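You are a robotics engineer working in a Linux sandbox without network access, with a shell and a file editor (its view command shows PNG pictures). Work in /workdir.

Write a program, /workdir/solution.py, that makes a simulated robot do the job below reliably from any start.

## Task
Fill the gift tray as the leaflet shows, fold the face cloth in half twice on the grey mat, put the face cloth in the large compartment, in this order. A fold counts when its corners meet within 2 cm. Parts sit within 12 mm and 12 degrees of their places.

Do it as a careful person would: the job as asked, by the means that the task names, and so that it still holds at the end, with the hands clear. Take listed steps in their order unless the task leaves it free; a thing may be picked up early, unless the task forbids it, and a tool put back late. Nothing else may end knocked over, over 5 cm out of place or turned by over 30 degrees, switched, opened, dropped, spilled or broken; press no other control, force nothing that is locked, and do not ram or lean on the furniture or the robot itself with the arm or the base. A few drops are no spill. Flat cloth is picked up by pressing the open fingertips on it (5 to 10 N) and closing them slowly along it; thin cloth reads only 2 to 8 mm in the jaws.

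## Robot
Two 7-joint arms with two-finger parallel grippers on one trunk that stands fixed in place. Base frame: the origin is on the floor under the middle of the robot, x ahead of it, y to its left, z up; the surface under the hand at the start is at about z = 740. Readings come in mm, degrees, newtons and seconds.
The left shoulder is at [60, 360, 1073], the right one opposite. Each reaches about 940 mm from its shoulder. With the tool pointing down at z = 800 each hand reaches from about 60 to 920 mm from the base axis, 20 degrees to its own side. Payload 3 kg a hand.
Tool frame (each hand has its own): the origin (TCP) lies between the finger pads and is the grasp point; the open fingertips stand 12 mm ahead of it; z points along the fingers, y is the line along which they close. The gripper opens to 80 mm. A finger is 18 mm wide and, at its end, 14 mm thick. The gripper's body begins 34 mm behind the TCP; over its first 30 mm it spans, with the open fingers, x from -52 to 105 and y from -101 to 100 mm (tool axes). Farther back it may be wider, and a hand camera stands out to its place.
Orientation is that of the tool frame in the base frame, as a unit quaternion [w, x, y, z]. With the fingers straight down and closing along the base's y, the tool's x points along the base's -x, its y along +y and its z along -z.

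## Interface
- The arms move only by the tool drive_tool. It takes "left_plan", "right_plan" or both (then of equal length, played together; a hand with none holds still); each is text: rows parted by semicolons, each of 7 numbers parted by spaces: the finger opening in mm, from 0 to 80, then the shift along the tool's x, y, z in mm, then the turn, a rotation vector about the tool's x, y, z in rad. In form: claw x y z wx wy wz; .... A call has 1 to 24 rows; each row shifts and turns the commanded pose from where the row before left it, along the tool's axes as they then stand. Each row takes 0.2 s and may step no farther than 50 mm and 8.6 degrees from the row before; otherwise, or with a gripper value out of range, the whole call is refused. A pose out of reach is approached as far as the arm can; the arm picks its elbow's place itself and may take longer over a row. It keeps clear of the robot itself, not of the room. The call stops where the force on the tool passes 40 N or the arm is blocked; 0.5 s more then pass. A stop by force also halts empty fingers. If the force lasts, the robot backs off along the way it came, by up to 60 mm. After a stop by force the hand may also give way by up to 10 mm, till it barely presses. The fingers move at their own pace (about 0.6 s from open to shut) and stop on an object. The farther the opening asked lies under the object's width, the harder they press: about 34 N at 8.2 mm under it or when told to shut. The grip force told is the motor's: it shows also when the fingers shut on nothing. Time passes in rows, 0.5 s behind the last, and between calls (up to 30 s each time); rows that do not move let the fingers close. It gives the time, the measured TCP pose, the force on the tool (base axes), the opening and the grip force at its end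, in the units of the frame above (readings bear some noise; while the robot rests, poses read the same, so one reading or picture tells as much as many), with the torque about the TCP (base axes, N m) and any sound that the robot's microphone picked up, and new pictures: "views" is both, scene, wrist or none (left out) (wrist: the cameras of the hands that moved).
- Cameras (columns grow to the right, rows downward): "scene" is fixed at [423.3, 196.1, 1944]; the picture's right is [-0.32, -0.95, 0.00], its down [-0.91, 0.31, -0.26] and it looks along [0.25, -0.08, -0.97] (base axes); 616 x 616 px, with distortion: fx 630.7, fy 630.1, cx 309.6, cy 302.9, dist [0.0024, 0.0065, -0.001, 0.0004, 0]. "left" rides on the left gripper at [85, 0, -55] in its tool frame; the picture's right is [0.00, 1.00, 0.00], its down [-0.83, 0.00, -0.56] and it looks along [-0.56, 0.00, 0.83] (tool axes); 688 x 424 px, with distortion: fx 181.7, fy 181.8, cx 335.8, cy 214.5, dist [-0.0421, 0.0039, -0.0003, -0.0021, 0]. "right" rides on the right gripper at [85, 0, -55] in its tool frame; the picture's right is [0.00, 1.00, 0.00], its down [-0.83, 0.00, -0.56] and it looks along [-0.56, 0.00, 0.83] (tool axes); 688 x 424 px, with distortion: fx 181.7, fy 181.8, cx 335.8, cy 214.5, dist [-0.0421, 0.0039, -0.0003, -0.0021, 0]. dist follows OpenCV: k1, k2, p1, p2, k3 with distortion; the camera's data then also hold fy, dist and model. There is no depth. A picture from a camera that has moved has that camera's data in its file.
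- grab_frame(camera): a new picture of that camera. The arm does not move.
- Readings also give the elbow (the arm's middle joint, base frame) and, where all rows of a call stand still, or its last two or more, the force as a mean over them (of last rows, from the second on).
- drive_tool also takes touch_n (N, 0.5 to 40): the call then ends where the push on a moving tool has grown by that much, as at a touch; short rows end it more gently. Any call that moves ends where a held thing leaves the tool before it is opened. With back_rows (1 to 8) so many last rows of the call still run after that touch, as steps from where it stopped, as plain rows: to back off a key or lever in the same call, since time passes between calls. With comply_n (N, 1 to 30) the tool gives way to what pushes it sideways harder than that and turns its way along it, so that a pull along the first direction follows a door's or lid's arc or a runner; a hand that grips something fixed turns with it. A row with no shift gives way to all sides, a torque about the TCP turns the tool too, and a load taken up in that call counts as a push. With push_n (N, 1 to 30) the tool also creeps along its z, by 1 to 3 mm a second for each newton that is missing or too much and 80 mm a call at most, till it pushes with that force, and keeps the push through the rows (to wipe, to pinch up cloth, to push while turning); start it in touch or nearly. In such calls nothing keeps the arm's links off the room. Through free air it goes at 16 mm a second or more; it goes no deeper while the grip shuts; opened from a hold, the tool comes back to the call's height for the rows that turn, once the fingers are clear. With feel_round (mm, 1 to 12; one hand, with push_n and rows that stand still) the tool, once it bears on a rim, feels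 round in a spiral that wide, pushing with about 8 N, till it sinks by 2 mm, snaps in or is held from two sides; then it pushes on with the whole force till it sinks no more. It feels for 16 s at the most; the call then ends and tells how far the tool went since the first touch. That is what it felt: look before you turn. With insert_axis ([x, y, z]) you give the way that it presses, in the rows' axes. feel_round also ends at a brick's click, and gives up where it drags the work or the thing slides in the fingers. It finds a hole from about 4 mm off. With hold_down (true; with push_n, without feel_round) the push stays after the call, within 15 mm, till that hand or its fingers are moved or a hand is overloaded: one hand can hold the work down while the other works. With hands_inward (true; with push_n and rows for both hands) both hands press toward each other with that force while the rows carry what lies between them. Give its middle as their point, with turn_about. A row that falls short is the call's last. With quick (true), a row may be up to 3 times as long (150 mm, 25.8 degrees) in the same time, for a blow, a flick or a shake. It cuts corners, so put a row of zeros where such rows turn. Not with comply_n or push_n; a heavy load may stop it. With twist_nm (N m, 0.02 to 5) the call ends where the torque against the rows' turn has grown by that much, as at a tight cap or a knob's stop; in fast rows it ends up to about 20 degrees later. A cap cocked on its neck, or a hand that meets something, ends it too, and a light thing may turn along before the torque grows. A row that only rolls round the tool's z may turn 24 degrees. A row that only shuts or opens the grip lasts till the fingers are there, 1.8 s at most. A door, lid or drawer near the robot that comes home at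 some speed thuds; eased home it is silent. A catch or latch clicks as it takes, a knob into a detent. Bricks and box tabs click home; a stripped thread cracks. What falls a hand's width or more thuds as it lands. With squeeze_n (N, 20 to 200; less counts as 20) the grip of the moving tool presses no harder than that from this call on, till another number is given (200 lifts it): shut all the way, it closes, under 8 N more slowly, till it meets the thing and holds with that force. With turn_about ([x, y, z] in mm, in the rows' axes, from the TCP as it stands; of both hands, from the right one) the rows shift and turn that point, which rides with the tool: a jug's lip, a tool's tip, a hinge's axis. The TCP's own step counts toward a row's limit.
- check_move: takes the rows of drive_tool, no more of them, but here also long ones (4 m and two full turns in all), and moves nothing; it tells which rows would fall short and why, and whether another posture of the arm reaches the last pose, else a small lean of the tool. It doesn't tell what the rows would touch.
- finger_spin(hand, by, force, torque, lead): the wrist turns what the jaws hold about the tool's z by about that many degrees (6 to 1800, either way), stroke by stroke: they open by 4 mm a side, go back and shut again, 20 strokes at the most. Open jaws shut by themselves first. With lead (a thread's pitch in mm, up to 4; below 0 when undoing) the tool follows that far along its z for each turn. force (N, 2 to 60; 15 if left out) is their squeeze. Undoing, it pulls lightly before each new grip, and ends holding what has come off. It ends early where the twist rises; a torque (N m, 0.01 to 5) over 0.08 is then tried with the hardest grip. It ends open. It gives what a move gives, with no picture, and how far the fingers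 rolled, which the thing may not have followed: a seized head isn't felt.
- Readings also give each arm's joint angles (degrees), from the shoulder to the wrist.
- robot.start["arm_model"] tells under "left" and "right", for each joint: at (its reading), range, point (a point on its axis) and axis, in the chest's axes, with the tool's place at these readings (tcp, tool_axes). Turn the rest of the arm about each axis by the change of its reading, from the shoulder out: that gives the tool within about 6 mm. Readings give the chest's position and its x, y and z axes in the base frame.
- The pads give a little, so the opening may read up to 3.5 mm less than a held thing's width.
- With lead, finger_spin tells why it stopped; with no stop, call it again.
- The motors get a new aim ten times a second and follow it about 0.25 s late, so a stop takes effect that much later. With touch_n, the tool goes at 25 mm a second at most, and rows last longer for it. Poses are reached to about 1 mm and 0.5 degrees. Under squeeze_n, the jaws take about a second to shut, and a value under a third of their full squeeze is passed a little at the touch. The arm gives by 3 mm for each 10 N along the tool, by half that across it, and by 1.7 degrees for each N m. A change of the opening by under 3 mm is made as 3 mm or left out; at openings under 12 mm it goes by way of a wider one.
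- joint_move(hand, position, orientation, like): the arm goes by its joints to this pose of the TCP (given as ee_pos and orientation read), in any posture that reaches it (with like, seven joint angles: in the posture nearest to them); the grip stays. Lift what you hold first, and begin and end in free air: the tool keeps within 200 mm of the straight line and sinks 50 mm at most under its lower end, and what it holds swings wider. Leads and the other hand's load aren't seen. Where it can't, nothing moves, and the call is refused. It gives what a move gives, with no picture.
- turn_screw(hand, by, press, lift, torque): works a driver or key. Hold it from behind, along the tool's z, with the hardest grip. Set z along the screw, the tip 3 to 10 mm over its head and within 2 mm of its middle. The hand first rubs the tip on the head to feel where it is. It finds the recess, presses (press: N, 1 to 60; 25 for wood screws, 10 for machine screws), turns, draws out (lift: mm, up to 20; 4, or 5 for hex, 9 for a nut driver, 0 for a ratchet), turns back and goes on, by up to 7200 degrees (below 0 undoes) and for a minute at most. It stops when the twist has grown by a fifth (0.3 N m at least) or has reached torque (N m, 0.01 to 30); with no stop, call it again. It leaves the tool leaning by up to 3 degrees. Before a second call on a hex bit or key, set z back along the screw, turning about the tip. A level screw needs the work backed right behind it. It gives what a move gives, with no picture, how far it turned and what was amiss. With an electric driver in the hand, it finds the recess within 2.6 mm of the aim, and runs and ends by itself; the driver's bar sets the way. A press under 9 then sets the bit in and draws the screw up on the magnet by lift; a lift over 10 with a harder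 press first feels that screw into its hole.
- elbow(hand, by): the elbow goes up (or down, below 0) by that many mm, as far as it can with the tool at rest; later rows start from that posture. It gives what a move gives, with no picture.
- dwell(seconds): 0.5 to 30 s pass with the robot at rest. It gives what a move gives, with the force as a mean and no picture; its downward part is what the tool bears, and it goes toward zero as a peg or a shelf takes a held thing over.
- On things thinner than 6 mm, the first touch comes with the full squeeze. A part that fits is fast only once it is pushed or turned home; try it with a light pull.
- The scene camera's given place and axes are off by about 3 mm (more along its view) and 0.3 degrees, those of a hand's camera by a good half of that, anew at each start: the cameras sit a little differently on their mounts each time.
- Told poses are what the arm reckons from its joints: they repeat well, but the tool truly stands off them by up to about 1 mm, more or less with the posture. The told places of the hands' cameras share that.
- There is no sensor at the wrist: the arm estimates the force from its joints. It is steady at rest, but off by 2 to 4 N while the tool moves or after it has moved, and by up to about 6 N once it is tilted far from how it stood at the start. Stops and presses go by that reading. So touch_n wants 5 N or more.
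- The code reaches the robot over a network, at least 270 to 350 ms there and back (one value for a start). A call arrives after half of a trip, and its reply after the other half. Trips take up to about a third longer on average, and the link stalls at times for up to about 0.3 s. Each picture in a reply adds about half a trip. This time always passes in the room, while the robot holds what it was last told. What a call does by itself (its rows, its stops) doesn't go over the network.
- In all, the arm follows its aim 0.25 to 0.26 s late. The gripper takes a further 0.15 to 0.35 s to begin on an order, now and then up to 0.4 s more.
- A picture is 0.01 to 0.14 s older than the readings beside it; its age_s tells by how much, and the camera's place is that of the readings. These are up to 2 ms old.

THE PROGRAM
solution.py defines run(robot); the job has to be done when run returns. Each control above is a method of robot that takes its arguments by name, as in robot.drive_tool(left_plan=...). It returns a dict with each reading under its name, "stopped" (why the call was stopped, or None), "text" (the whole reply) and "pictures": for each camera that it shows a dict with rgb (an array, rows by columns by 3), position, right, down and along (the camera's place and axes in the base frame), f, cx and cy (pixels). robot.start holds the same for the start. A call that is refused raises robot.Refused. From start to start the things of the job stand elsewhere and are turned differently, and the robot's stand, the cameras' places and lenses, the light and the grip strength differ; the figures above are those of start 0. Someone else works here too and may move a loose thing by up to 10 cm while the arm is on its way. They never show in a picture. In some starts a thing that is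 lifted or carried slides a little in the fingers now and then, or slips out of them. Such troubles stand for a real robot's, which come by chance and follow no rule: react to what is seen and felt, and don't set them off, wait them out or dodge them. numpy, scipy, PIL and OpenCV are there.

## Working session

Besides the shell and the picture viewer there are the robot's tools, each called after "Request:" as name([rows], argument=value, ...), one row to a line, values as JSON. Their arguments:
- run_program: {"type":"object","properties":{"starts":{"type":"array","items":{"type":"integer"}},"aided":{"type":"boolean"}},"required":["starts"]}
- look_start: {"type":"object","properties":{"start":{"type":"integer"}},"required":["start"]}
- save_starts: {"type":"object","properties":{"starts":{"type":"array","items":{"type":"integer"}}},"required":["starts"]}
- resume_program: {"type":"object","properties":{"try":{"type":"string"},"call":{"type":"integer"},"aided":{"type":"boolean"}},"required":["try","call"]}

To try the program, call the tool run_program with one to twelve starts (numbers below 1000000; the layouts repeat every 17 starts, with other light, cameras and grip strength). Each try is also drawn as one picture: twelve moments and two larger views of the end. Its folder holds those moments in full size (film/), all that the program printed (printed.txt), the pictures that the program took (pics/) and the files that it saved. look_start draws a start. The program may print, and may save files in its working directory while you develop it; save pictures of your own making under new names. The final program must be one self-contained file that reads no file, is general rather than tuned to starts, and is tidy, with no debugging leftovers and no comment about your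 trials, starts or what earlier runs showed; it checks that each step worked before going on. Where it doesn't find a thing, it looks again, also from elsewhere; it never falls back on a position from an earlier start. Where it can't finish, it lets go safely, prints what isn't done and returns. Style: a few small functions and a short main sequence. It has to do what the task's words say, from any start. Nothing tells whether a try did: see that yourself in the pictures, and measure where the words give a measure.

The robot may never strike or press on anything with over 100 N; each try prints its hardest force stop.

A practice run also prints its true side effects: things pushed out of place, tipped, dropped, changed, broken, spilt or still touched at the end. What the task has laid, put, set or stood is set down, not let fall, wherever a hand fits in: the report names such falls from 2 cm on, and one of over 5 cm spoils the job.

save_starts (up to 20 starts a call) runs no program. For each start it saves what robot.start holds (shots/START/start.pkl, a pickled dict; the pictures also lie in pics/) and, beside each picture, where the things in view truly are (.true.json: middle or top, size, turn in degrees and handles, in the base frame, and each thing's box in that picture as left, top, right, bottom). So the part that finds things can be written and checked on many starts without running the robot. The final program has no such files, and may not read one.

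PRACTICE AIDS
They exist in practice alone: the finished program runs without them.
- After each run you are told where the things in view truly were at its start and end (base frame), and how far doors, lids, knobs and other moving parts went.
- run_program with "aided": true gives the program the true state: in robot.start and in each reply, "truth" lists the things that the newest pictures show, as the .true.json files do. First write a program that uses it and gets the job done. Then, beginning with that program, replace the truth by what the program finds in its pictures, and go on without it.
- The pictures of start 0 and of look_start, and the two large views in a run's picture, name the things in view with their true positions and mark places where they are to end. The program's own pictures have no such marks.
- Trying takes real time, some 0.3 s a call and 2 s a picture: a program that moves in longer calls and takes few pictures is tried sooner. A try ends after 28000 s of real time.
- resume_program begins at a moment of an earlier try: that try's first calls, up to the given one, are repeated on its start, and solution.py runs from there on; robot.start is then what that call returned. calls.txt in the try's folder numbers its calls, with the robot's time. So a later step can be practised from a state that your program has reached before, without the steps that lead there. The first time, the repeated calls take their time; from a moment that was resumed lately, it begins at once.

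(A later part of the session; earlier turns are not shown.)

Request:
run_program(starts=[0,1,2,4,6,15,16], aided=true)

```text
start 0: the program ran to its end; ended at 499 s after 218 calls; force stops 0; side effects: none; picture: runs/026_start0/film.png
truly, at the start (base frame, mm): soap dish middle [870.0, 426.0, 752.0], turned -58.0 degrees; gift soap middle [736.0, 364.0, 752.0], turned -3.0 degrees; lip balm stick middle [582.0, 407.0, 770.0], turned -60.0 degrees; face cloth middle [677.0, 124.0, 764.0], its own corners [[686.0, 186.0, 746.0], [627.0, 113.0, 745.0], [721.0, -12.0, 745.0], [746.0, 189.0, 745.0]], 32% lying open; grey mat top [705.0, 90.0, 742.0], turned -90.0 degrees; large compartment top [628.0, -225.0, 746.0], turned -90.0 degrees; gift tray middle [675.0, -225.0, 754.0], turned -90.0 degrees; thumb nut middle [545.0, 695.0, 748.0], turned -90.0 degrees; brown mailer left inner wall middle [630.0, -454.0, 741.0], turned to -0.0 degrees (shut 90.0, open 0.0); side wall middle [627.0, 532.0, 768.0], turned -90.0 degrees; brown mailer left wall top middle [630.0, -485.0, 741.0], turned to -0.0 degrees (shut 90.0, open 0.0)
truly, at the end (base frame, mm): soap dish middle [870.0, 426.0, 752.0], turned -58.0 degrees; gift soap middle [736.0, 364.0, 752.0], turned -3.0 degrees; lip balm stick middle [582.0, 407.0, 770.0], turned -60.0 degrees; face cloth middle [630.0, -223.0, 759.0], its own corners [[571.0, -157.0, 754.0], [567.0, -165.0, 749.0], [562.0, -158.0, 769.0], [574.0, -145.0, 765.0]], 28% lying open; grey mat top [705.0, 90.0, 742.0], turned -90.0 degrees; large compartment top [628.0, -225.0, 746.0], turned -90.0 degrees; gift tray middle [675.0, -225.0, 754.0], turned -90.0 degrees; side wall middle [627.0, 532.0,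 768.0], turned -90.0 degrees; side wall middle [672.0, 532.0, 768.0], turned -90.0 degrees; brown mailer left inner wall middle [630.0, -454.0, 741.0], turned to -0.0 degrees (shut 90.0, open 0.0); long divider middle [717.0, 532.0, 768.0], turned -90.0 degrees; board holder middle [695.0, 532.0, 749.0], turned -90.0 degrees; brown mailer left wall top middle [630.0, -485.0, 741.0], turned to -0.0 degrees (shut 90.0, open 0.0); long divider middle [762.0, 532.0, 768.0], turned -90.0 degrees; thumb nut middle [545.0, 695.0, 748.0], turned -90.0 degrees; brown mailer left outer wall middle [630.0, -517.0, 741.0], turned to -0.0 degrees (shut 90.0, open 0.0)
truly, parts that move: brown mailer left inner wall turns from 90 (shut) to 0 (open) degrees: -0 at the start, -0 to -0 on the way, -0 at the end; brown mailer left wall top turns from 90 (shut) to 0 (open) degrees: -0 at the start, -0 to -0 on the way, -0 at the end; brown mailer left front ear turns from 90 (shut) to 0 (open) degrees: -0 at the start, -0 to -0 on the way, -0 at the end; brown mailer left outer wall turns from 90 (shut) to 0 (open) degrees: -0 at the start, -0 to -0 on the way, -0 at the end; brown mailer left back ear turns from 90 (shut) to 0 (open) degrees: 0 at the start, 0 to 0 on the way, 0 at the end; brown mailer front wall turns from 90 (shut) to 0 (open) degrees: 0 at the start, 0 to 0 on the way, 0 at the end; brown mailer back wall turns from 90 (shut) to 0 (open) degrees: -0 at the start, -0 to -0 on the way, -0 at the end; brown mailer left lid wing turns from 90 (shut) to 0 (open) degrees: 0 at the start, 0 to 0 on the way, 0 at the end
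P {'lean': 0}
Looking again: stopped in row 3 (left hand): the held thing left the tool; the commanded pose is now the measured one
Looking again: the face cloth is not in the fingers
G fold 6 [[0,3],[2,6]] (0.1s)
G fold 15 [[3,8],[6,11],[-4,-1]] (0.0s)
G short14 15 [[3,8],[6,11],[-4,-1]] (0.0s)
G short16 18 [[3,0],[5,5],[-5,-10]] (0.0s)
G slide 18 [[3,3],[6,13],[-6,-1]] by [-1. 12.] (0.0s)
G short16 18 [[3,3],[6,13],[-6,-1]] (0.0s)
G slide 21 [[4,8],[7,20],[-5,7]] by [-0. 11.] (0.1s)
G short16 21 [[4,8],[7,20],[-5,7]] (0.0s)
REAL 1093

start 1: the program ran to its end; ended at 436 s after 183 calls; force stops 0; side effects: none; picture: runs/026_start1/film.png
truly, at the start (base frame, mm): soap dish middle [617.0, 251.0, 752.0], turned 155.0 degrees; gift soap middle [502.0, 270.0, 752.0], turned 153.0 degrees; lip balm stick middle [773.0, 238.0, 770.0], turned -96.0 degrees; face cloth middle [685.0, -49.0, 763.0], its own corners [[700.0, 23.0, 748.0], [628.0, -42.0, 745.0], [690.0, -184.0, 745.0], [762.0, 5.0, 745.0]], 32% lying open; grey mat top [655.0, -10.0, 742.0], turned -90.0 degrees; large compartment top [578.0, -325.0, 746.0], turned -90.0 degrees; thumb nut middle [495.0, 595.0, 748.0], turned -90.0 degrees; short divider middle [555.0, 880.0, 768.0], turned 0.0 degrees; slab mould base middle [645.0, 700.0, 784.0], turned -90.0 degrees; short divider middle [555.0, 920.0, 768.0], turned 0.0 degrees; board holder middle [555.0, 940.0, 749.0], turned 0.0 degrees; gift tray middle [625.0, -325.0, 754.0], turned -90.0 degrees; side wall middle [577.0, 432.0, 768.0], turned -90.0 degrees; side wall middle [622.0, 432.0, 768.0], turned -90.0 degrees; clamp bar middle [780.0, 700.0, 746.0], turned -90.0 degrees; long divider middle [667.0, 432.0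, 768.0], turned -90.0 degrees
truly, at the end (base frame, mm): soap dish middle [617.0, 251.0, 752.0], turned 155.0 degrees; gift soap middle [502.0, 270.0, 752.0], turned 153.0 degrees; lip balm stick middle [773.0, 238.0, 770.0], turned -96.0 degrees; face cloth middle [581.0, -330.0, 759.0], its own corners [[522.0, -265.0, 749.0], [520.0, -263.0, 756.0], [518.0, -264.0, 761.0], [518.0, -271.0, 774.0]], 26% lying open; grey mat top [655.0, -10.0, 742.0], turned -90.0 degrees; large compartment top [578.0, -325.0, 746.0], turned -90.0 degrees; gift tray middle [625.0, -325.0, 754.0], turned -90.0 degrees; side wall middle [577.0, 432.0, 768.0], turned -90.0 degrees; side wall middle [622.0, 432.0, 768.0], turned -90.0 degrees; long divider middle [667.0, 432.0, 768.0], turned -90.0 degrees; board holder middle [645.0, 432.0, 749.0], turned -90.0 degrees; thumb nut middle [495.0, 595.0, 748.0], turned -90.0 degrees; long divider middle [712.0, 432.0, 768.0], turned -90.0 degrees; brown mailer left outer wall middle [580.0, -617.0, 741.0], turned to -0.0 degrees (shut 90.0, open 0.0); brown mailer left front ear middle [500.0, -628.0, 741.0], turned to -0.0 degrees (shut 90.0, open 0.0); brown mailer left back ear middle [659.0, -628.0, 741.0], turned to 0.0 degrees (shut 90.0, open 0.0)
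truly, parts that move: brown mailer left inner wall turns from 90 (shut) to 0 (open) degrees: -0 at the start, -0 to -0 on the way, -0 at the end; brown mailer left wall top turns from 90 (shut) to 0 (open) degrees: -0 at the start, -0 to -0 on the way, -0 at the end; brown mailer left outer wall turns from 90 (shut) to 0 (open) degrees: -0 at the start, -0 to -0 on the way, -0 at the end; brown mailer left front ear turns from 90 (shut) to 0 (open) degrees: -0 at the start, -0 to -0 on the way, -0 at the end; brown mailer front wall turns from 90 (shut) to 0 (open) degrees: 0 at the start, 0 to 0 on the way, 0 at the end; brown mailer left back ear turns from 90 (shut) to 0 (open) degrees: 0 at the start, 0 to 0 on the way, 0 at the end; brown mailer back wall turns from 90 (shut) to 0 (open) degrees: -0 at the start, -0 to -0 on the way, -0 at the end; brown mailer left lid wing turns from 90 (shut) to 0 (open) degrees: 0 at the start, 0 to 0 on the way, 0 at the end
P {'lean': 0}
G fold 10 [[-7,0],[0,10]] (0.1s)
G slide 11 [[-7,0],[-6,10]] by [-9.  0.] (0.0s)
G fold 9 [[-6,3],[-8,3],[-3,-5]] (0.1s)
G short10 9 [[-6,3],[-8,3],[-3,-5]] (0.0s)
G short14 12 [[-2,0],[-4,-3],[-3,-12]] (0.0s)
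G slide 8 [[-2,2],[-4,1],[-4,-6]] by [-0. 10.] (0.0s)
G short10 8 [[-2,2],[-4,1],[-4,-6]] (0.0s)
REAL 976

start 2: the program ran to its end; ended at 682 s after 280 calls; force stops 0; side effects: none; picture: runs/026_start2/film.png
truly, at the start (base frame, mm): soap dish middle [806.0, 407.0, 752.0], turned -154.0 degrees; gift soap middle [502.0, 398.0, 752.0], turned 93.0 degrees; lip balm stick middle [610.0, 352.0, 770.0], turned -97.0 degrees; face cloth middle [652.0, 39.0, 764.0], its own corners [[669.0, 112.0, 749.0], [605.0, 48.0, 745.0], [676.0, -91.0, 745.0], [729.0, 98.0, 745.0]], 31% lying open; grey mat top [655.0, 90.0, 742.0], turned -90.0 degrees; large compartment top [578.0, -225.0, 746.0], turned -90.0 degrees; gift tray middle [625.0, -225.0, 754.0], turned -90.0 degrees; side wall middle [622.0, 532.0, 768.0], turned -90.0 degrees; side wall middle [577.0, 532.0, 768.0], turned -90.0 degrees; long divider middle [667.0, 532.0, 768.0], turned -90.0 degrees; long divider middle [712.0, 532.0, 768.0], turned -90.0 degrees; board holder middle [645.0, 532.0, 749.0], turned -90.0 degrees; brown mailer left inner wall middle [580.0, -454.0, 741.0], turned to -0.0 degrees (shut 90.0, open 0.0)
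truly, at the end (base frame, mm): soap dish middle [806.0, 407.0, 752.0], turned -154.0 degrees; gift soap middle [502.0, 398.0, 752.0], turned 93.0 degrees; lip balm stick middle [610.0, 352.0, 770.0], turned -97.0 degrees; face cloth middle [581.0, -229.0, 759.0], its own corners [[517.0, -171.0, 749.0], [518.0, -168.0, 771.0], [522.0, -156.0, 761.0], [519.0, -166.0, 754.0]], 26% lying open; grey mat top [655.0, 90.0, 742.0], turned -90.0 degrees; large compartment top [578.0, -225.0, 746.0], turned -90.0 degrees; gift tray middle [625.0, -225.0, 754.0], turned -90.0 degrees; side wall middle [577.0, 532.0, 768.0], turned -90.0 degrees; side wall middle [622.0, 532.0, 768.0], turned -90.0 degrees; long divider middle [667.0, 532.0, 768.0], turned -90.0 degrees; brown mailer left inner wall middle [580.0, -454.0, 741.0], turned to -0.0 degrees (shut 90.0, open 0.0); board holder middle [645.0, 532.0, 749.0], turned -90.0 degrees; long divider middle [712.0, 532.0, 768.0], turned -90.0 degrees; brown mailer left wall top middle [580.0, -485.0, 741.0], turned to -0.0 degrees (shut 90.0, open 0.0); brown mailer left outer wall middle [580.0, -517.0, 741.0], turned to -0.0 degrees (shut 90.0, open 0.0); thumb nut middle [495.0, 695.0, 748.0], turned -90.0 degrees
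truly, parts that move: brown mailer left inner wall turns from 90 (shut) to 0 (open) degrees: -0 at the start, -0 to -0 on the way, -0 at the end; brown mailer left wall top turns from 90 (shut) to 0 (open) degrees: -0 at the start, -0 to -0 on the way, -0 at the end; brown mailer left outer wall turns from 90 (shut) to 0 (open) degrees: -0 at the start, -0 to -0 on the way, -0 at the end; brown mailer left front ear turns from 90 (shut) to 0 (open) degrees: -0 at the start, -0 to -0 on the way, -0 at the end; brown mailer left back ear turns from 90 (shut) to 0 (open) degrees: 0 at the start, 0 to 0 on the way, 0 at the end; brown mailer front wall turns from 90 (shut) to 0 (open) degrees: 0 at the start, 0 to 0 on the way, 0 at the end; brown mailer left lid wing turns from 90 (shut) to 0 (open) degrees: 0 at the start, 0 to 0 on the way, 0 at the end; brown mailer back wall turns from 90 (shut) to 0 (open) degrees: -0 at the start, -0 to -0 on the way, -0 at the end
P {'lean': 0}
G fold 9 [[1,0],[-1,9]] (0.1s)
G fold 12 [[2,8],[4,9],[2,-3]] (0.0s)
G short13 12 [[2,8],[4,9],[2,-3]] (0.0s)
G short15 14 [[2,4],[4,9],[1,-5]] (0.0s)
G slide 15 [[2,5],[5,15],[1,3]] by [-1. 11.] (0.0s)
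G short14 15 [[2,5],[5,15],[1,3]] (0.0s)
REAL 1587

start 4: the program ran to its end; ended at 428 s after 183 calls; force stops 0; side effects: none; picture: runs/026_start4/film.png
truly, at the start (base frame, mm): soap dish middle [788.0, 217.0, 752.0], turned -8.0 degrees; gift soap middle [633.0, 234.0, 752.0], turned 96.0 degrees; lip balm stick middle [593.0, 310.0, 770.0], turned 96.0 degrees; face cloth middle [763.0, 12.0, 763.0], its own corners [[795.0, 73.0, 748.0], [708.0, 30.0, 745.0], [721.0, -113.0, 745.0], [853.0, 44.0, 747.0]], 32% lying open; grey mat top [705.0, -10.0, 742.0], turned -90.0 degrees; large compartment top [628.0, -325.0, 746.0], turned -90.0 degrees; side wall middle [627.0, 432.0, 768.0], turned -90.0 degrees; side wall middle [672.0, 432.0, 768.0], turned -90.0 degrees; gift tray middle [675.0, -325.0, 754.0], turned -90.0 degrees; long divider middle [717.0, 432.0, 768.0], turned -90.0 degrees; board holder middle [695.0, 432.0, 749.0], turned -90.0 degrees; long divider middle [762.0, 432.0, 768.0], turned -90.0 degrees; thumb nut middle [545.0, 595.0, 748.0], turned -90.0 degrees
truly, at the end (base frame, mm): soap dish middle [788.0, 217.0, 752.0], turned -8.0 degrees; gift soap middle [633.0, 234.0, 752.0], turned 96.0 degrees; lip balm stick middle [593.0, 310.0, 770.0], turned 96.0 degrees; face cloth middle [636.0, -326.0, 759.0], its own corners [[570.0, -266.0, 749.0], [578.0, -260.0, 754.0], [580.0, -250.0, 763.0], [577.0, -261.0, 772.0]], 26% lying open; grey mat top [705.0, -10.0, 742.0], turned -90.0 degrees; large compartment top [628.0, -325.0, 746.0], turned -90.0 degrees; gift tray middle [675.0, -325.0, 754.0], turned -90.0 degrees; side wall middle [627.0, 432.0, 768.0], turned -90.0 degrees; side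 wall middle [672.0, 432.0, 768.0], turned -90.0 degrees; thumb nut middle [545.0, 595.0, 748.0], turned -90.0 degrees; long divider middle [717.0, 432.0, 768.0], turned -90.0 degrees; board holder middle [695.0, 432.0, 749.0], turned -90.0 degrees; long divider middle [762.0, 432.0, 768.0], turned -90.0 degrees; brown mailer left outer wall middle [630.0, -617.0, 741.0], turned to -0.0 degrees (shut 90.0, open 0.0); brown mailer left back ear middle [709.0, -628.0, 741.0], turned to 0.0 degrees (shut 90.0, open 0.0); slab mould base middle [695.0, 700.0, 784.0], turned -90.0 degrees
truly, parts that move: brown mailer left inner wall turns from 90 (shut) to 0 (open) degrees: -0 at the start, -0 to -0 on the way, -0 at the end; brown mailer left wall top turns from 90 (shut) to 0 (open) degrees: -0 at the start, -0 to -0 on the way, -0 at the end; brown mailer left outer wall turns from 90 (shut) to 0 (open) degrees: -0 at the start, -0 to -0 on the way, -0 at the end; brown mailer left front ear turns from 90 (shut) to 0 (open) degrees: -0 at the start, -0 to -0 on the way, -0 at the end; brown mailer left back ear turns from 90 (shut) to 0 (open) degrees: 0 at the start, 0 to 0 on the way, 0 at the end; brown mailer left lid wing turns from 90 (shut) to 0 (open) degrees: 0 at the start, 0 to 0 on the way, 0 at the end
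P {'lean': 0}
G fold 10 [[2,3],[-2,10]] (0.1s)
G slide 7 [[2,3],[3,7]] by [8. 0.] (0.0s)
G fold 14 [[3,8],[1,8],[-5,-4]] (0.1s)
G short13 14 [[3,8],[1,8],[-5,-4]] (0.0s)
G short14 13 [[8,6],[8,11],[6,-1]] (0.0s)
G slide 18 [[8,6],[10,16],[7,5]] by [-0.  9.] (0.0s)
G short12 18 [[8,6],[10,16],[7,5]] (0.0s)
REAL 960

start 6: the program ran to its end; ended at 436 s after 183 calls; force stops 0; side effects: none; picture: runs/026_start6/film.png
truly, at the start (base frame, mm): soap dish middle [698.0, 213.0, 752.0], turned 88.0 degrees; gift soap middle [600.0, 202.0, 752.0], turned 57.0 degrees; lip balm stick middle [809.0, 247.0, 770.0], turned 98.0 degrees; face cloth middle [727.0, -23.0, 764.0], its own corners [[764.0, 47.0, 747.0], [679.0, -2.0, 745.0], [674.0, -145.0, 745.0], [820.0, 0.0, 747.0]], 32% lying open; grey mat top [655.0, -60.0, 742.0], turned -90.0 degrees; large compartment top [578.0, -375.0, 746.0], turned -90.0 degrees; side wall middle [577.0, 382.0, 768.0], turned -90.0 degrees; side wall middle [622.0, 382.0, 768.0], turned -90.0 degrees; long divider middle [667.0, 382.0, 768.0], turned -90.0 degrees; board holder middle [645.0, 382.0, 749.0], turned -90.0 degrees; long divider middle [712.0, 382.0, 768.0], turned -90.0 degrees; gift tray middle [625.0, -375.0, 754.0], turned -90.0 degrees
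truly, at the end (base frame, mm): soap dish middle [698.0, 213.0, 752.0], turned 88.0 degrees; gift soap middle [600.0, 202.0, 752.0], turned 57.0 degrees; lip balm stick middle [809.0, 247.0, 770.0], turned 98.0 degrees; face cloth middle [580.0, -376.0, 759.0], its own corners [[518.0, -312.0, 749.0], [517.0, -310.0, 757.0], [521.0, -306.0, 762.0], [516.0, -316.0, 773.0]], 26% lying open; grey mat top [655.0, -60.0, 742.0], turned -90.0 degrees; large compartment top [578.0, -375.0, 746.0], turned -90.0 degrees; gift tray middle [625.0, -375.0, 754.0], turned -90.0 degrees; side wall middle [577.0, 382.0, 768.0], turned -90.0 degrees; side wall middle [622.0, 382.0, 768.0], turned -90.0 degrees; thumb nut middle [495.0, 545.0, 748.0], turned -90.0 degrees; long divider middle [667.0, 382.0, 768.0], turned -90.0 degrees; board holder middle [645.0, 382.0, 749.0], turned -90.0 degrees; long divider middle [712.0, 382.0, 768.0], turned -90.0 degrees; brown mailer left inner wall middle [580.0, -604.0, 741.0], turned to -0.0 degrees (shut 90.0, open 0.0); slab mould base middle [645.0, 650.0, 784.0], turned -90.0 degrees; gift tray leaflet middle [942.0, -179.0, 873.0], turned -93.0 degrees
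truly, parts that move: brown mailer left inner wall turns from 90 (shut) to 0 (open) degrees: -0 at the start, -0 to -0 on the way, -0 at the end; brown mailer left wall top turns from 90 (shut) to 0 (open) degrees: -0 at the start, -0 to -0 on the way, -0 at the end; brown mailer left front ear turns from 90 (shut) to 0 (open) degrees: -0 at the start, -0 to -0 on the way, -0 at the end; brown mailer left outer wall turns from 90 (shut) to 0 (open) degrees: -0 at the start, -0 to -0 on the way, -0 at the end; brown mailer left back ear turns from 90 (shut) to 0 (open) degrees: 0 at the start, 0 to 0 on the way, 0 at the end; brown mailer left lid wing turns from 90 (shut) to 0 (open) degrees: 0 at the start, 0 to 0 on the way, 0 at the end
P {'lean': 20}
G fold 7 [[-6,0],[2,7]] (0.1s)
G fold 7 [[-5,2],[-2,3],[-4,-4]] (0.1s)
G short8 7 [[-5,2],[-2,3],[-4,-4]] (0.0s)
G short15 14 [[-2,0],[3,4],[-2,-10]] (0.0s)
G slide 11 [[-1,2],[3,6],[-2,-4]] by [-0. 11.] (0.0s)
G short12 11 [[-1,2],[3,6],[-2,-4]] (0.0s)
REAL 1020

start 15: the program ran to its end; ended at 469 s after 205 calls; force stops 0; side effects: none; picture: runs/026_start15/film.png
truly, at the start (base frame, mm): soap dish middle [679.0, 305.0, 752.0], turned -142.0 degrees; gift soap middle [551.0, 291.0, 752.0], turned -106.0 degrees; lip balm stick middle [935.0, 211.0, 770.0], turned 36.0 degrees; face cloth middle [687.0, 95.0, 764.0], its own corners [[714.0, 154.0, 746.0], [633.0, 110.0, 745.0], [655.0, -39.0, 745.0], [758.0, 121.0, 745.0]], 31% lying open; grey mat top [655.0, 40.0, 742.0], turned -90.0 degrees; large compartment top [578.0, -275.0, 746.0], turned -90.0 degrees; thumb nut middle [495.0, 645.0, 748.0], turned -90.0 degrees; gift tray middle [625.0, -275.0, 754.0], turned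 -90.0 degrees; short divider middle [555.0, 930.0, 768.0], turned 0.0 degrees; slab mould base middle [645.0, 750.0, 784.0], turned -90.0 degrees; short divider middle [555.0, 970.0, 768.0], turned 0.0 degrees; board holder middle [555.0, 990.0, 749.0], turned 0.0 degrees; side wall middle [577.0, 482.0, 768.0], turned -90.0 degrees; side wall middle [622.0, 482.0, 768.0], turned -90.0 degrees; long divider middle [667.0, 482.0, 768.0], turned -90.0 degrees; board holder middle [645.0, 482.0, 749.0], turned -90.0 degrees
truly, at the end (base frame, mm): soap dish middle [679.0, 305.0, 752.0], turned -142.0 degrees; gift soap middle [551.0, 291.0, 752.0], turned -106.0 degrees; lip balm stick middle [935.0, 211.0, 770.0], turned 36.0 degrees; face cloth middle [581.0, -274.0, 759.0], its own corners [[523.0, -205.0, 756.0], [522.0, -204.0, 765.0], [512.0, -215.0, 770.0], [517.0, -215.0, 749.0]], 27% lying open; grey mat top [655.0, 40.0, 742.0], turned -90.0 degrees; large compartment top [578.0, -275.0, 746.0], turned -90.0 degrees; gift tray middle [625.0, -275.0, 754.0], turned -90.0 degrees; side wall middle [577.0, 482.0, 768.0], turned -90.0 degrees; side wall middle [622.0, 482.0, 768.0], turned -90.0 degrees; long divider middle [667.0, 482.0, 768.0], turned -90.0 degrees; board holder middle [645.0, 482.0, 749.0], turned -90.0 degrees; brown mailer left inner wall middle [580.0, -504.0, 741.0], turned to -0.0 degrees (shut 90.0, open 0.0); long divider middle [712.0, 482.0, 768.0], turned -90.0 degrees; thumb nut middle [495.0, 645.0, 748.0], turned -90.0 degrees; brown mailer left wall top middle [580.0, -535.0, 741.0], turned to -0.0 degrees (shut 90.0, open 0.0); brown mailer left outer wall middle [580.0, -567.0, 741.0], turned to -0.0 degrees (shut 90.0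, open 0.0)
truly, parts that move: brown mailer left inner wall turns from 90 (shut) to 0 (open) degrees: -0 at the start, -0 to -0 on the way, -0 at the end; brown mailer left wall top turns from 90 (shut) to 0 (open) degrees: -0 at the start, -0 to -0 on the way, -0 at the end; brown mailer left outer wall turns from 90 (shut) to 0 (open) degrees: -0 at the start, -0 to -0 on the way, -0 at the end; brown mailer left front ear turns from 90 (shut) to 0 (open) degrees: -0 at the start, -0 to -0 on the way, -0 at the end; brown mailer left back ear turns from 90 (shut) to 0 (open) degrees: 0 at the start, 0 to 0 on the way, 0 at the end; brown mailer front wall turns from 90 (shut) to 0 (open) degrees: 0 at the start, 0 to 0 on the way, 0 at the end; brown mailer left lid wing turns from 90 (shut) to 0 (open) degrees: 0 at the start, 0 to 0 on the way, 0 at the end; brown mailer back wall turns from 90 (shut) to 0 (open) degrees: -0 at the start, -0 to -0 on the way, -0 at the end
P {'lean': 20}
G fold 9 [[3,1],[1,9]] (0.1s)
G slide 10 [[3,1],[-2,10]] by [-8.  0.] (0.0s)
G fold 14 [[3,5],[3,4],[1,-9]] (0.0s)
G short15 14 [[3,5],[3,4],[1,-9]] (0.0s)
G slide 12 [[4,9],[4,8],[-1,-2]] by [ 0. 11.] (0.0s)
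G short12 12 [[4,9],[4,8],[-1,-2]] (0.0s)
G short16 16 [[3,-1],[1,-1],[-6,-15]] (0.0s)
G slide 17 [[5,7],[4,7],[-6,-6]] by [-0. 12.] (0.0s)
G short14 17 [[5,7],[4,7],[-6,-6]] (0.0s)
G slide 14 [[6,10],[5,11],[-5,0]] by [-0. 10.] (0.0s)
G short11 14 [[6,10],[5,11],[-5,0]] (0.0s)
REAL 1001

start 16: the program ran to its end; ended at 407 s after 178 calls; force stops 0; side effects: none; picture: runs/026_start16/film.png
truly, at the start (base frame, mm): soap dish middle [588.0, 214.0, 753.0], turned 143.0 degrees; gift soap middle [763.0, 243.0, 752.0], turned -22.0 degrees; lip balm stick middle [498.0, 297.0, 770.0], turned -23.0 degrees; face cloth middle [698.0, -2.0, 763.0], its own corners [[718.0, 62.0, 747.0], [642.0, 5.0, 745.0], [700.0, -137.0, 745.0], [776.0, 52.0, 746.0]], 32% lying open; grey mat top [655.0, -10.0, 742.0], turned -90.0 degrees; large compartment top [578.0, -325.0, 746.0], turned -90.0 degrees; side wall middle [622.0, 432.0, 768.0], turned -90.0 degrees; side wall middle [577.0, 432.0, 768.0], turned -90.0 degrees; long divider middle [667.0, 432.0, 768.0], turned -90.0 degrees; long divider middle [712.0, 432.0, 768.0], turned -90.0 degrees; board holder middle [645.0, 432.0, 749.0], turned -90.0 degrees; gift tray middle [625.0, -325.0, 754.0], turned -90.0 degrees; thumb nut middle [495.0, 595.0, 748.0], turned -90.0 degrees
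truly, at the end (base frame, mm): soap dish middle [588.0, 214.0, 753.0], turned 143.0 degrees; gift soap middle [763.0, 243.0, 752.0], turned -22.0 degrees; lip balm stick middle [498.0, 297.0, 770.0], turned -23.0 degrees; face cloth middle [583.0, -322.0, 759.0], its own corners [[518.0, -265.0, 749.0], [524.0, -258.0, 753.0], [525.0, -247.0, 757.0], [512.0, -262.0, 772.0]], 27% lying open; grey mat top [655.0, -10.0, 742.0], turned -90.0 degrees; large compartment top [578.0, -325.0, 746.0], turned -90.0 degrees; gift tray middle [625.0, -325.0, 754.0], turned -90.0 degrees; side wall middle [577.0, 432.0, 768.0], turned -90.0 degrees; side wall middle [622.0, 432.0, 768.0], turned -90.0 degrees; long divider middle [667.0, 432.0, 768.0], turned -90.0 degrees; board holder middle [645.0, 432.0, 749.0], turned -90.0 degrees; thumb nut middle [495.0, 595.0, 748.0], turned -90.0 degrees; long divider middle [712.0, 432.0, 768.0], turned -90.0 degrees; brown mailer left inner wall middle [580.0, -554.0, 741.0], turned to -0.0 degrees (shut 90.0, open 0.0); brown mailer left wall top middle [580.0, -585.0, 741.0], turned to -0.0 degrees (shut 90.0, open 0.0); brown mailer left outer wall middle [580.0, -617.0, 741.0], turned to -0.0 degrees (shut 90.0, open 0.0)
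truly, parts that move: brown mailer left inner wall turns from 90 (shut) to 0 (open) degrees: -0 at the start, -0 to -0 on the way, -0 at the end; brown mailer left wall top turns from 90 (shut) to 0 (open) degrees: -0 at the start, -0 to -0 on the way, -0 at the end; brown mailer left outer wall turns from 90 (shut) to 0 (open) degrees: -0 at the start, -0 to -0 on the way, -0 at the end; brown mailer left front ear turns from 90 (shut) to 0 (open) degrees: -0 at the start, -0 to -0 on the way, -0 at the end; brown mailer front wall turns from 90 (shut) to 0 (open) degrees: 0 at the start, 0 to 0 on the way, 0 at the end; brown mailer left back ear turns from 90 (shut) to 0 (open) degrees: 0 at the start, 0 to 0 on the way, 0 at the end; brown mailer back wall turns from 90 (shut) to 0 (open) degrees: -0 at the start, -0 to -0 on the way, -0 at the end; brown mailer left lid wing turns from 90 (shut) to 0 (open) degrees: 0 at the start, 0 to 0 on the way, 0 at the end
P {'lean': 20}
G fold 7 [[0,-1],[2,7]] (0.1s)
G fold 13 [[2,1],[4,5],[-5,-5]] (0.1s)
G short10 13 [[2,1],[4,5],[-5,-5]] (0.0s)
G short18 20 [[4,1],[6,3],[-6,-14]] (0.0s)
G slide 19 [[4,4],[6,11],[-6,-4]] by [-1. 14.] (0.0s)
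G short16 19 [[4,4],[6,11],[-6,-4]] (0.0s)
G slide 19 [[6,7],[7,18],[-6,3]] by [-1. 12.] (0.0s)
G short16 19 [[6,7],[7,18],[-6,3]] (0.0s)
REAL 946
```

```bash
cd /workdir; wc -l src/*.py dev/*.py; cat src/d_cloth.py
```

```text
   206 src/a_core.py
   145 src/b_find.py
   339 src/c_parts.py
   340 src/d_cloth.py
    37 src/e_main.py
   153 dev/base.py
   227 dev/d_cloth_v21.py
    27 dev/e1.py
    30 dev/e10.py
    15 dev/e11.py
    19 dev/e12.py
    17 dev/e13.py
    39 dev/e2.py
    33 dev/e3.py
    32 dev/e4.py
    29 dev/e5.py
    23 dev/e6.py
    38 dev/e7.py
    38 dev/e8.py
    22 dev/e9.py
    25 dev/ev_c.py
    10 dev/ev_q.py
    92 dev/hook.py
     5 dev/last.py
     1 dev/m_all.py
     7 dev/m_cloth.py
     9 dev/m_flat.py
     9 dev/m_parts.py
    17 dev/m_x.py
    18 dev/m_x1.py
     7 dev/mont.py
    24 dev/off.py
    23 dev/t1.py
    21 dev/t2.py
    10 dev/tm.py
     7 dev/tops.py
    36 dev/util.py
  2130 total
# ---------------------------------------------------------------- seeing the cloth

CLOTH = 268.0
COMPARTMENT = vec(-47, 0, -8)  # the middle of its floor in the tray
DIAGONALS = np.array([(-1, -1), (1, -1), (1, 1), (-1, 1)])
Corner = namedtuple("Corner", "flaw pos inward")
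Bite = namedtuple("Bite", "edge inward yaw")


def turned(v, degrees):
    return v @ turn("z", degrees).as_matrix()[:2, :2].T


def cloth_views(bot, middle):
    """Four views from around a point of the mat."""
    views = []
    for x in sorted((-90, 90), key=lambda x: abs(middle[0] + x - bot.pos("right")[0])):
        bot.travel({hand: (vec(middle + vec(x, 110 * side), 1010), down(-90 * side, (0, -10 * side)), 80)
                    for hand, side in SIDE.items()})
        views += [bot.look(hand) for hand in SIDE]
    return views


def cloth_outline(views, middle, z=MAT_TOP + 4):
    """The cloth's outline, anticlockwise in steps of 2 mm, and how far the views differ along it."""
    places = middle + grid(np.arange(-280, 281), np.arange(-450, 451))
    votes = np.array([view.sample(view.mask("green"), raised(places, z)) for view in views])
    in_any = np.any(votes > 0, axis=0)
    in_all = cv2.medianBlur(np.uint8(in_any & ~np.any(votes == 0, axis=0)), 5)
    contour = max(contours(in_all), key=cv2.contourArea, default=[])
    if len(contour) < 200:
        raise Failed("the face cloth was not found")
    cells = contour[:, 0, ::-1]
    length = np.cumsum(norm(cells - np.roll(cells, 4, axis=0))) / 4
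    cells = cells[np.searchsorted(length, np.arange(0, length[-1], 2))]
    differ = cv2.blur(np.float32(in_any > in_all), (31, 31)) * 31
    return places[tuple(cells.T)], differ[tuple(cells.T)]


def find_cloth(bot, middle):
    try:
        return cloth_outline(cloth_views(bot, middle), middle)
    except Failed:
        return cloth_outline(survey(bot, "left") + survey(bot, "right"), middle)


def find_corners(outline, differ):
    """Tips of the outline, best first: a true corner is square, straight-edged and lies low."""
    ahead, behind = (np.array([np.roll(outline, k * way, axis=0) - outline for k in range(4, 20)]) for way in (-1, 1))
    legs = np.r_[turned(ahead, 45), turned(behind, -45)]
    inward = legs.sum(0) / norm(legs.sum(0))[:, None]
    flaws = np.mean(abs(np.sum(legs * turned(inward, 90), axis=-1)), axis=0)
    corners = []
    for i in np.argsort(flaws):
        if flaws[i] < 11 and all(norm(outline[i] - corner.pos) > 30 for corner in corners):
            corners.append(Corner(flaws[i] + differ[i] / 4, outline[i], inward[i]))
    return sorted(corners, key=lambda corner: corner.flaw)


def share_open(outline):
    return cv2.contourArea(np.float32(outline)) / CLOTH ** 2


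def oblong(outline):
    """Near right, far right, far left and near left corner of a cloth that lies about square to the robot."""
    corners = []
    for way in DIAGONALS:
        tip = outline[np.argmax(outline @ way)]
        around = (outline - tip)[norm(outline - tip) < 26] * way
        corners.append(tip + way * (np.percentile(around, 78, axis=0) - 1))
    return np.array(corners)


def exact_corner(bot, corners, index, z):
    """One of the four corners as measured from close by, and the views of it."""
    guess, way, steps = corners[index], DIAGONALS[index], np.arange(-28, 28.1, 0.5)
    cells, tips = guess + grid(steps, steps), []
    views = close_views(bot, hand_for(corners, index), vec(guess, z), z=880)
    for view in views:
        cloth = cells[cv2.medianBlur(np.uint8(view.sample(view.mask("green"), raised(cells, z)) > 0), 5) > 0]
        if len(cloth) > 200:
            cloth = cloth[cloth @ way > np.max(cloth @ way) - 12]
            tips.append(way * np.percentile(cloth * way, 97, axis=0))
    if len(tips) < 2 or norm(np.mean(tips, axis=0) - guess) > 24:
        raise Failed("the face cloth has moved")
    return np.mean(tips, axis=0), views


def hand_for(corners, index):
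    return "left" if index > 1 and corners[index][1] > 0 else "right"


def top_shortfall(views, corners, z):
    """How far the top layer's edge, a step from shade to light, lies inside the near left corner."""
    inward, depths, found = unit(corners[0] - corners[3]), np.arange(-8, 46), []
    points = corners[3] + grid(np.arange(12, 25), depths) @ np.array([turned(inward, 90), inward])
    for view in views:
        profile = np.log(view.sample(view.rgb[..., 1], raised(points, z)).mean(0))
        rise = np.nan_to_num(profile[4:] - profile[:-4])
        last = np.flatnonzero(np.r_[True, rise[1:] > 0.065])[-1]
        found.append(depths[2 + max(range(max(last - 4, 0), last + 1), key=lambda i: rise[i])])
    return np.mean(found)


def misfit(outline, depth, width):
    """How far, at most, the outline strays from a rectangle of this size."""
    corners = oblong(outline)
    local = turned(outline - corners.mean(0), 90 - heading(corners[2:].sum(0) - corners[:2].sum(0)))
    return abs(np.max(abs(local) - vec(depth, width) / 2, axis=1)).max()


# ---------------------------------------------------------------- handling the cloth

def pinch(bot, bites, depth=36, lean=5, push=7):
    """Take each hand's bite: one finger beside the cloth's edge, the other pressed on it."""
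    opening = depth + 7
    above = {hand: vec(edge + inward * (depth - opening / 2), MAT_TOP + 45) for hand, (edge, inward, _) in bites.items()}
    bot.travel({hand: (above[hand], down(bite.yaw, bite.inward * lean), opening) for hand, bite in bites.items()})
    bot.go({hand: [(above[hand] - UP * 28,)] for hand in bites}, step=4, touch_n=8)
    bot.go({hand: [()] * 5 for hand in bites}, push_n=push)
    stopped = bot.go({hand: [(bot.pos(hand) + vec(bite.inward, 0) * max(0, share - 0.1) * opening / 2, None,
                              opening * (1 - share)) for share in np.linspace(0, 1, 13)]
                      for hand, bite in bites.items()}, push_n=push, still=2)
    if stopped:
        raise Failed(stopped)
    check_hold(bot, bites)


def check_hold(bot, hands):
    if any(bot.width(hand) < 1 for hand in hands):
        raise Failed("the face cloth is not in the fingers")


def release(bot, shifts, opening):
    """Open slowly while each hand makes its shift, then rise."""
    check_hold(bot, shifts)
    bot.go({hand: [(bot.pos(hand) + vec(shift, 0) * np.clip(share - 0.25, 0, 1), None, opening * min(share, 1))
                   for share in np.linspace(0.15, 1.25, 9)] + [(bot.pos(hand) + vec(shift, 45),)]
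            for hand, shift in shifts.items()})


def put_back(bot, middle):
    """After a mishap, lower onto the mat whatever is still held of the cloth."""
    held = [hand for hand in SIDE if bot.grip[hand] == 0 and 1 < bot.width(hand) < 20]
    if held and bot.pos(held[0])[2] > MAT_TOP + 30:
        bot.park(*set(SIDE) - set(held))
        shift = middle + vec(60, 0) - np.mean([bot.pos(hand)[:2] for hand in held], axis=0)
        bot.go({hand: [(vec(bot.pos(hand)[:2] + shift, z),) for z in (max(bot.pos(hand)[2], TRAVEL), MAT_TOP + 45)]
                for hand in held}, step=25)
    bot.go({hand: [(None, None, 70), (), (vec(bot.pos(hand)[:2], max(bot.pos(hand)[2], TRAVEL)),)] for hand in SIDE})


def corner_bite(corner, yaw, inset):
    """The bite at a corner for a hand whose yaw looks along the edge that it takes."""
    inward = towards(yaw + 90) * np.sign(towards(yaw + 90) @ corner.inward)
    return Bite(corner.pos + inset * corner.inward - 15 * inward, inward, yaw)


def choose_bites(outline, corners, mat, points, inset):
    """Two corners that seem to share an edge, else the best single one."""
    def feasible(hand, bite):
        grip = Pose(vec(bite.edge + 15 * bite.inward, MAT_TOP + 14), down(bite.yaw, 5 * bite.inward))
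        return spare_reach(hand, *grip) > 0 and clearance(points, grip, 43) > 4

    def off_mat(bites):
        fingers = np.array([bite.edge - 20 * bite.inward for bite in bites.values()])
        return outside(fingers, placed(mat, MAT.hull)[:, :2]).max() > 0

    scored = []
    for left, right in product(corners, repeat=2):
        line = right.pos - left.pos
        if 170 < norm(line) < CLOTH + 12 and abs(heading(line) + 90) < 58:
            across = (outline - left.pos) @ turned(unit(line), 90)
            beyond = min(across.max(), -across.min())
            flaw = left.flaw + right.flaw + beyond / 8 + abs(CLOTH - norm(line)) / 20 + abs(line[0]) / 100
            scored.append((-flaw, {"left": corner_bite(left, heading(line), inset),
                                   "right": corner_bite(right, heading(-line), inset)}))
    for corner, hand, skew in product(corners, SIDE, (45, 135, 225, 315)):
        yaw = wrap(heading(corner.inward) + skew)
        scored.append((-40 - corner.flaw - abs(yaw + 45 * SIDE[hand]) / 90, {hand: corner_bite(corner, yaw, inset)}))
    for _, bites in sorted(scored, key=lambda pair: 8 * off_mat(pair[1]) - pair[0]):
        if all(feasible(*bite) for bite in bites.items()):
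            return bites
    return {}


def spread(bot, hands, middle):
    """Let the cloth hang. Two hands draw it over the table's edge onto the mat, one lays it across."""
    def path(half, *points):
        return {hand: [(vec(middle + vec(x, SIDE[hand] * half), z), down(-90 * SIDE[hand])) for x, z in points]
                for hand in hands}

    bot.reach({hand: [(bot.pos(hand) + UP * 70,)] for hand in hands}, step=20)
    half = norm(bot.pos("left") - bot.pos("right")) / 2
    if len(hands) == 2:
        bot.reach(path(half, (-60, 980), (-235, 1040)), step=35)
        if half < 112:
            bot.go(path(150, (-235, 1040)), step=2, touch_n=6)
            half = norm(bot.pos("left") - bot.pos("right")) / 2 - 1
        bot.reach(path(half, (-235, 830), (-155, 790), (72, 775), (103, 762)), step=30)
    else:
        for half, z in ((0, 1000), (-70, 1130), (-50, 1000), (150, 790)):
            bot.reach(path(half, (-70, z)), step=35)
    release(bot, dict.fromkeys(hands, vec(20, 0)), 70)


def flatten(bot, mat, tray, middle):
    """Spread the cloth until it lies open and square about the middle, and return its corners."""
    points = np.r_[fixtures(mat, tray), placed(seat(tray, SOAP), SOAP.hull), placed(seat(tray, BALM), BALM.cap)]
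    before = 0
    for _ in range(14):
        outline, differ = find_cloth(bot, middle)
        corners, tips, share = oblong(outline), find_corners(outline, differ), share_open(outline)
        if misfit(outline, CLOTH, CLOTH) < 12 and abs(abs(corners - middle) - CLOTH / 2).max() < 20:
            return np.array([exact_corner(bot, corners, index, MAT_TOP + 4)[0] for index in range(4)])
        doubled = 0.4 < share < min(0.7, before + 0.08)  # a bite at the rim would take both layers again
        before = 0 if doubled else share
        at_rim = not doubled and choose_bites(outline, tips, mat, points, 21)
        bites = at_rim or choose_bites(outline, tips, mat, points, 46)
        if not bites:
            raise Failed("the face cloth is out of reach")
        try:
            bot.park(*set(SIDE) - set(bites))
            pinch(bot, bites, *(() if at_rim else (21, 0, 5)))
            spread(bot, bites, middle)
        except Failed as reason:
            print(f"Looking again: {reason}")
            put_back(bot, middle)
    raise Failed("the face cloth could not be spread out")


def fold(bot, bites, ends, height):
    """Carry the pinched edge along an arch to the hands' end points and let go."""
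    paths = {}
    for hand, bite in bites.items():
        start, lean = bot.pos(hand), angles(hand, bot.rot(hand))[1:]
        paths[hand] = [(start + (ends[hand] - start) * s + UP * height * (1 - abs(1 - 2 * s) ** 1.35) ** (1 / 1.35),
                        down(bite.yaw, lean * (1 - s) + 3 * s * bite.inward))
                       for s in np.sin(np.linspace(0.15, np.pi / 2, 16)) ** 2]
    bot.reach(paths)
    release(bot, {hand: 32 * bite.inward for hand, bite in bites.items()}, 64)


def folded_corners(bot, middle, size, z):
    outline, _ = cloth_outline(cloth_views(bot, middle), middle, z)
    if misfit(outline, *size) > 16:
        raise Failed("the face cloth is not neatly folded")
    return oblong(outline)


def slide(bot, hand, spot, shift):
    """Press the shut fingers on the top layer and draw it along."""
    bot.park(*set(SIDE) - {hand})
    bot.travel({hand: (spot + UP * 32, down(), 0)})
    bot.move(hand, spot + UP * 6, step=4, touch_n=6)
    bot.move(hand, push_n=6, still=3)
    bot.move(hand, bot.pos(hand) + vec(shift, 0), step=2, push_n=6, still=1)
    bot.move(hand, vec(bot.pos(hand)[:2], TRAVEL), step=20)


def match_corner(bot, flat, half, index, crease):
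    """Slide the top layer until this near corner lies on the one below, as the outline and the crease tell."""
    for attempt in range(4):
        half[index], half[crease] = (exact_corner(bot, half, i, MAT_TOP + 8)[0] for i in (index, crease))
        beyond, depth = flat[index][0] - half[index][0], half[crease][0] - flat[index][0]
        shift = beyond if beyond > 6 else min(0, CLOTH + 2 - 2 * depth)
        if abs(shift) < 7 + 2 * attempt and norm(half[index] - flat[index]) < 16:
            return
        slide(bot, hand_for(half, index), vec(flat[index] - DIAGONALS[index] * (50, 28), MAT_TOP + 12), (shift, 0))
    raise Failed("the corners of the first fold do not meet")


def smooth_top(bot, corners, floor, allowed):
    """Draw the top one of the four layers out to the corners of the others."""
    for attempt in range(4):
        corners[3], views = exact_corner(bot, corners, 3, floor + 13)
        short, inward = top_shortfall(views, corners, floor + 26), unit(corners[0] - corners[3])
        if short < min(allowed + 2 * attempt, 18):
            return
        spot = corners[3] + (short + 24) * inward + 26 * turned(inward, 90)
        slide(bot, hand_for(corners, 3), vec(spot, floor + 24), -min(short - 4, 18) * inward)
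    raise Failed("the corners of the second fold do not meet")


def first_fold(bot, flat):
    """Both hands lay the far corners on the near ones, a little to the left: that layer has the shorter way next."""
    inward, left = unit(flat[0] + flat[3] - flat[1] - flat[2]), unit(flat[2] - flat[1])
    bites = {"right": Bite(flat[1] + 16 * left, inward, heading(left)),
             "left": Bite(flat[2] - 16 * left, inward, heading(-left))}
    pinch(bot, bites)
    fold(bot, bites, {"right": vec(flat[0] + 23 * left - 33 * inward, MAT_TOP + 23),
                      "left": vec(flat[3] - 14 * left - 32 * inward, MAT_TOP + 23)}, 95)
    half = folded_corners(bot, flat.mean(0) + inward * CLOTH / 4, (CLOTH / 2, CLOTH), MAT_TOP + 8)
    match_corner(bot, flat, half, 3, 2)
    match_corner(bot, flat, half, 0, 1)
    return (flat[0] + half[0]) / 2, (flat[3] + half[3]) / 2


def second_fold(bot, right, left):
    """The right hand lays both layers of the near right corner on the left one."""
    inward = unit(left - right)
    back = turned(inward, -90)
    bites = {"right": Bite(right + 50 * back, inward, heading(back))}
    bot.park("left")
    pinch(bot, bites, 42, 9)
    fold(bot, bites, {"right": vec(left + 50 * back - 38 * inward, MAT_TOP + 32)}, 85)
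    corners = folded_corners(bot, left + (back - inward) * CLOTH / 4, (CLOTH / 2, CLOTH / 2), MAT_TOP + 12)
    smooth_top(bot, corners, MAT_TOP, 15)
    if norm(corners[3] - left) > 17:
        raise Failed("the corners of the second fold do not meet")
    return corners


def take_spine(bot, corners):
    """Pinch the folded cloth lightly by its closed side, and lift that."""
    for _ in range(3):
        try:
            near, far = (exact_corner(bot, corners, index, MAT_TOP + 13)[0] for index in (0, 1))
            inward, yaw = turned(unit(far - near), 90), heading(far - near)
            pinch(bot, {"right": Bite((near + far) / 2 - 8 * inward, inward, yaw)}, 42, 9, 9)
            return bot.reach({"right": [(bot.pos("right") + vec(-10 * inward, 20),)]}, step=20)
        except Failed as reason:
            print(f"Looking again: {reason}")
            let_go(bot, "right", 50)
            corners = folded_corners(bot, corners.mean(0), (CLOTH / 2, CLOTH / 2), MAT_TOP + 12)
    raise Failed("the folded face cloth could not be taken up")


def stow(bot, corners, tray):
    """Draw the folded cloth over the tray's wall into the large compartment."""
    take_spine(bot, corners)
    bot.reach({"right": [(placed(tray, vec(-42, y, z)), tray.rot * down(0, (0, lean)))
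                         for y, z, lean in ((135, 52, P["lean"]), (60, 48, P["lean"]), (-26, 38, P["lean"]), (-46, 35, min(P["lean"], 5)))]}, step=22)
    release(bot, {"right": vec(0, 12)}, 60)
    middle = placed(tray, COMPARTMENT)
    outline, _ = cloth_outline(close_views(bot, "right", middle, z=960), middle[:2], middle[2] + 12)
    within = abs(turned(outline - middle[:2], -yaw_of(tray))).max() < 94
    if not within or misfit(outline, CLOTH / 2, CLOTH / 2) > 20:
        raise Failed("the face cloth does not lie folded in the large compartment")
    smooth_top(bot, oblong(outline), middle[2], 12)
```

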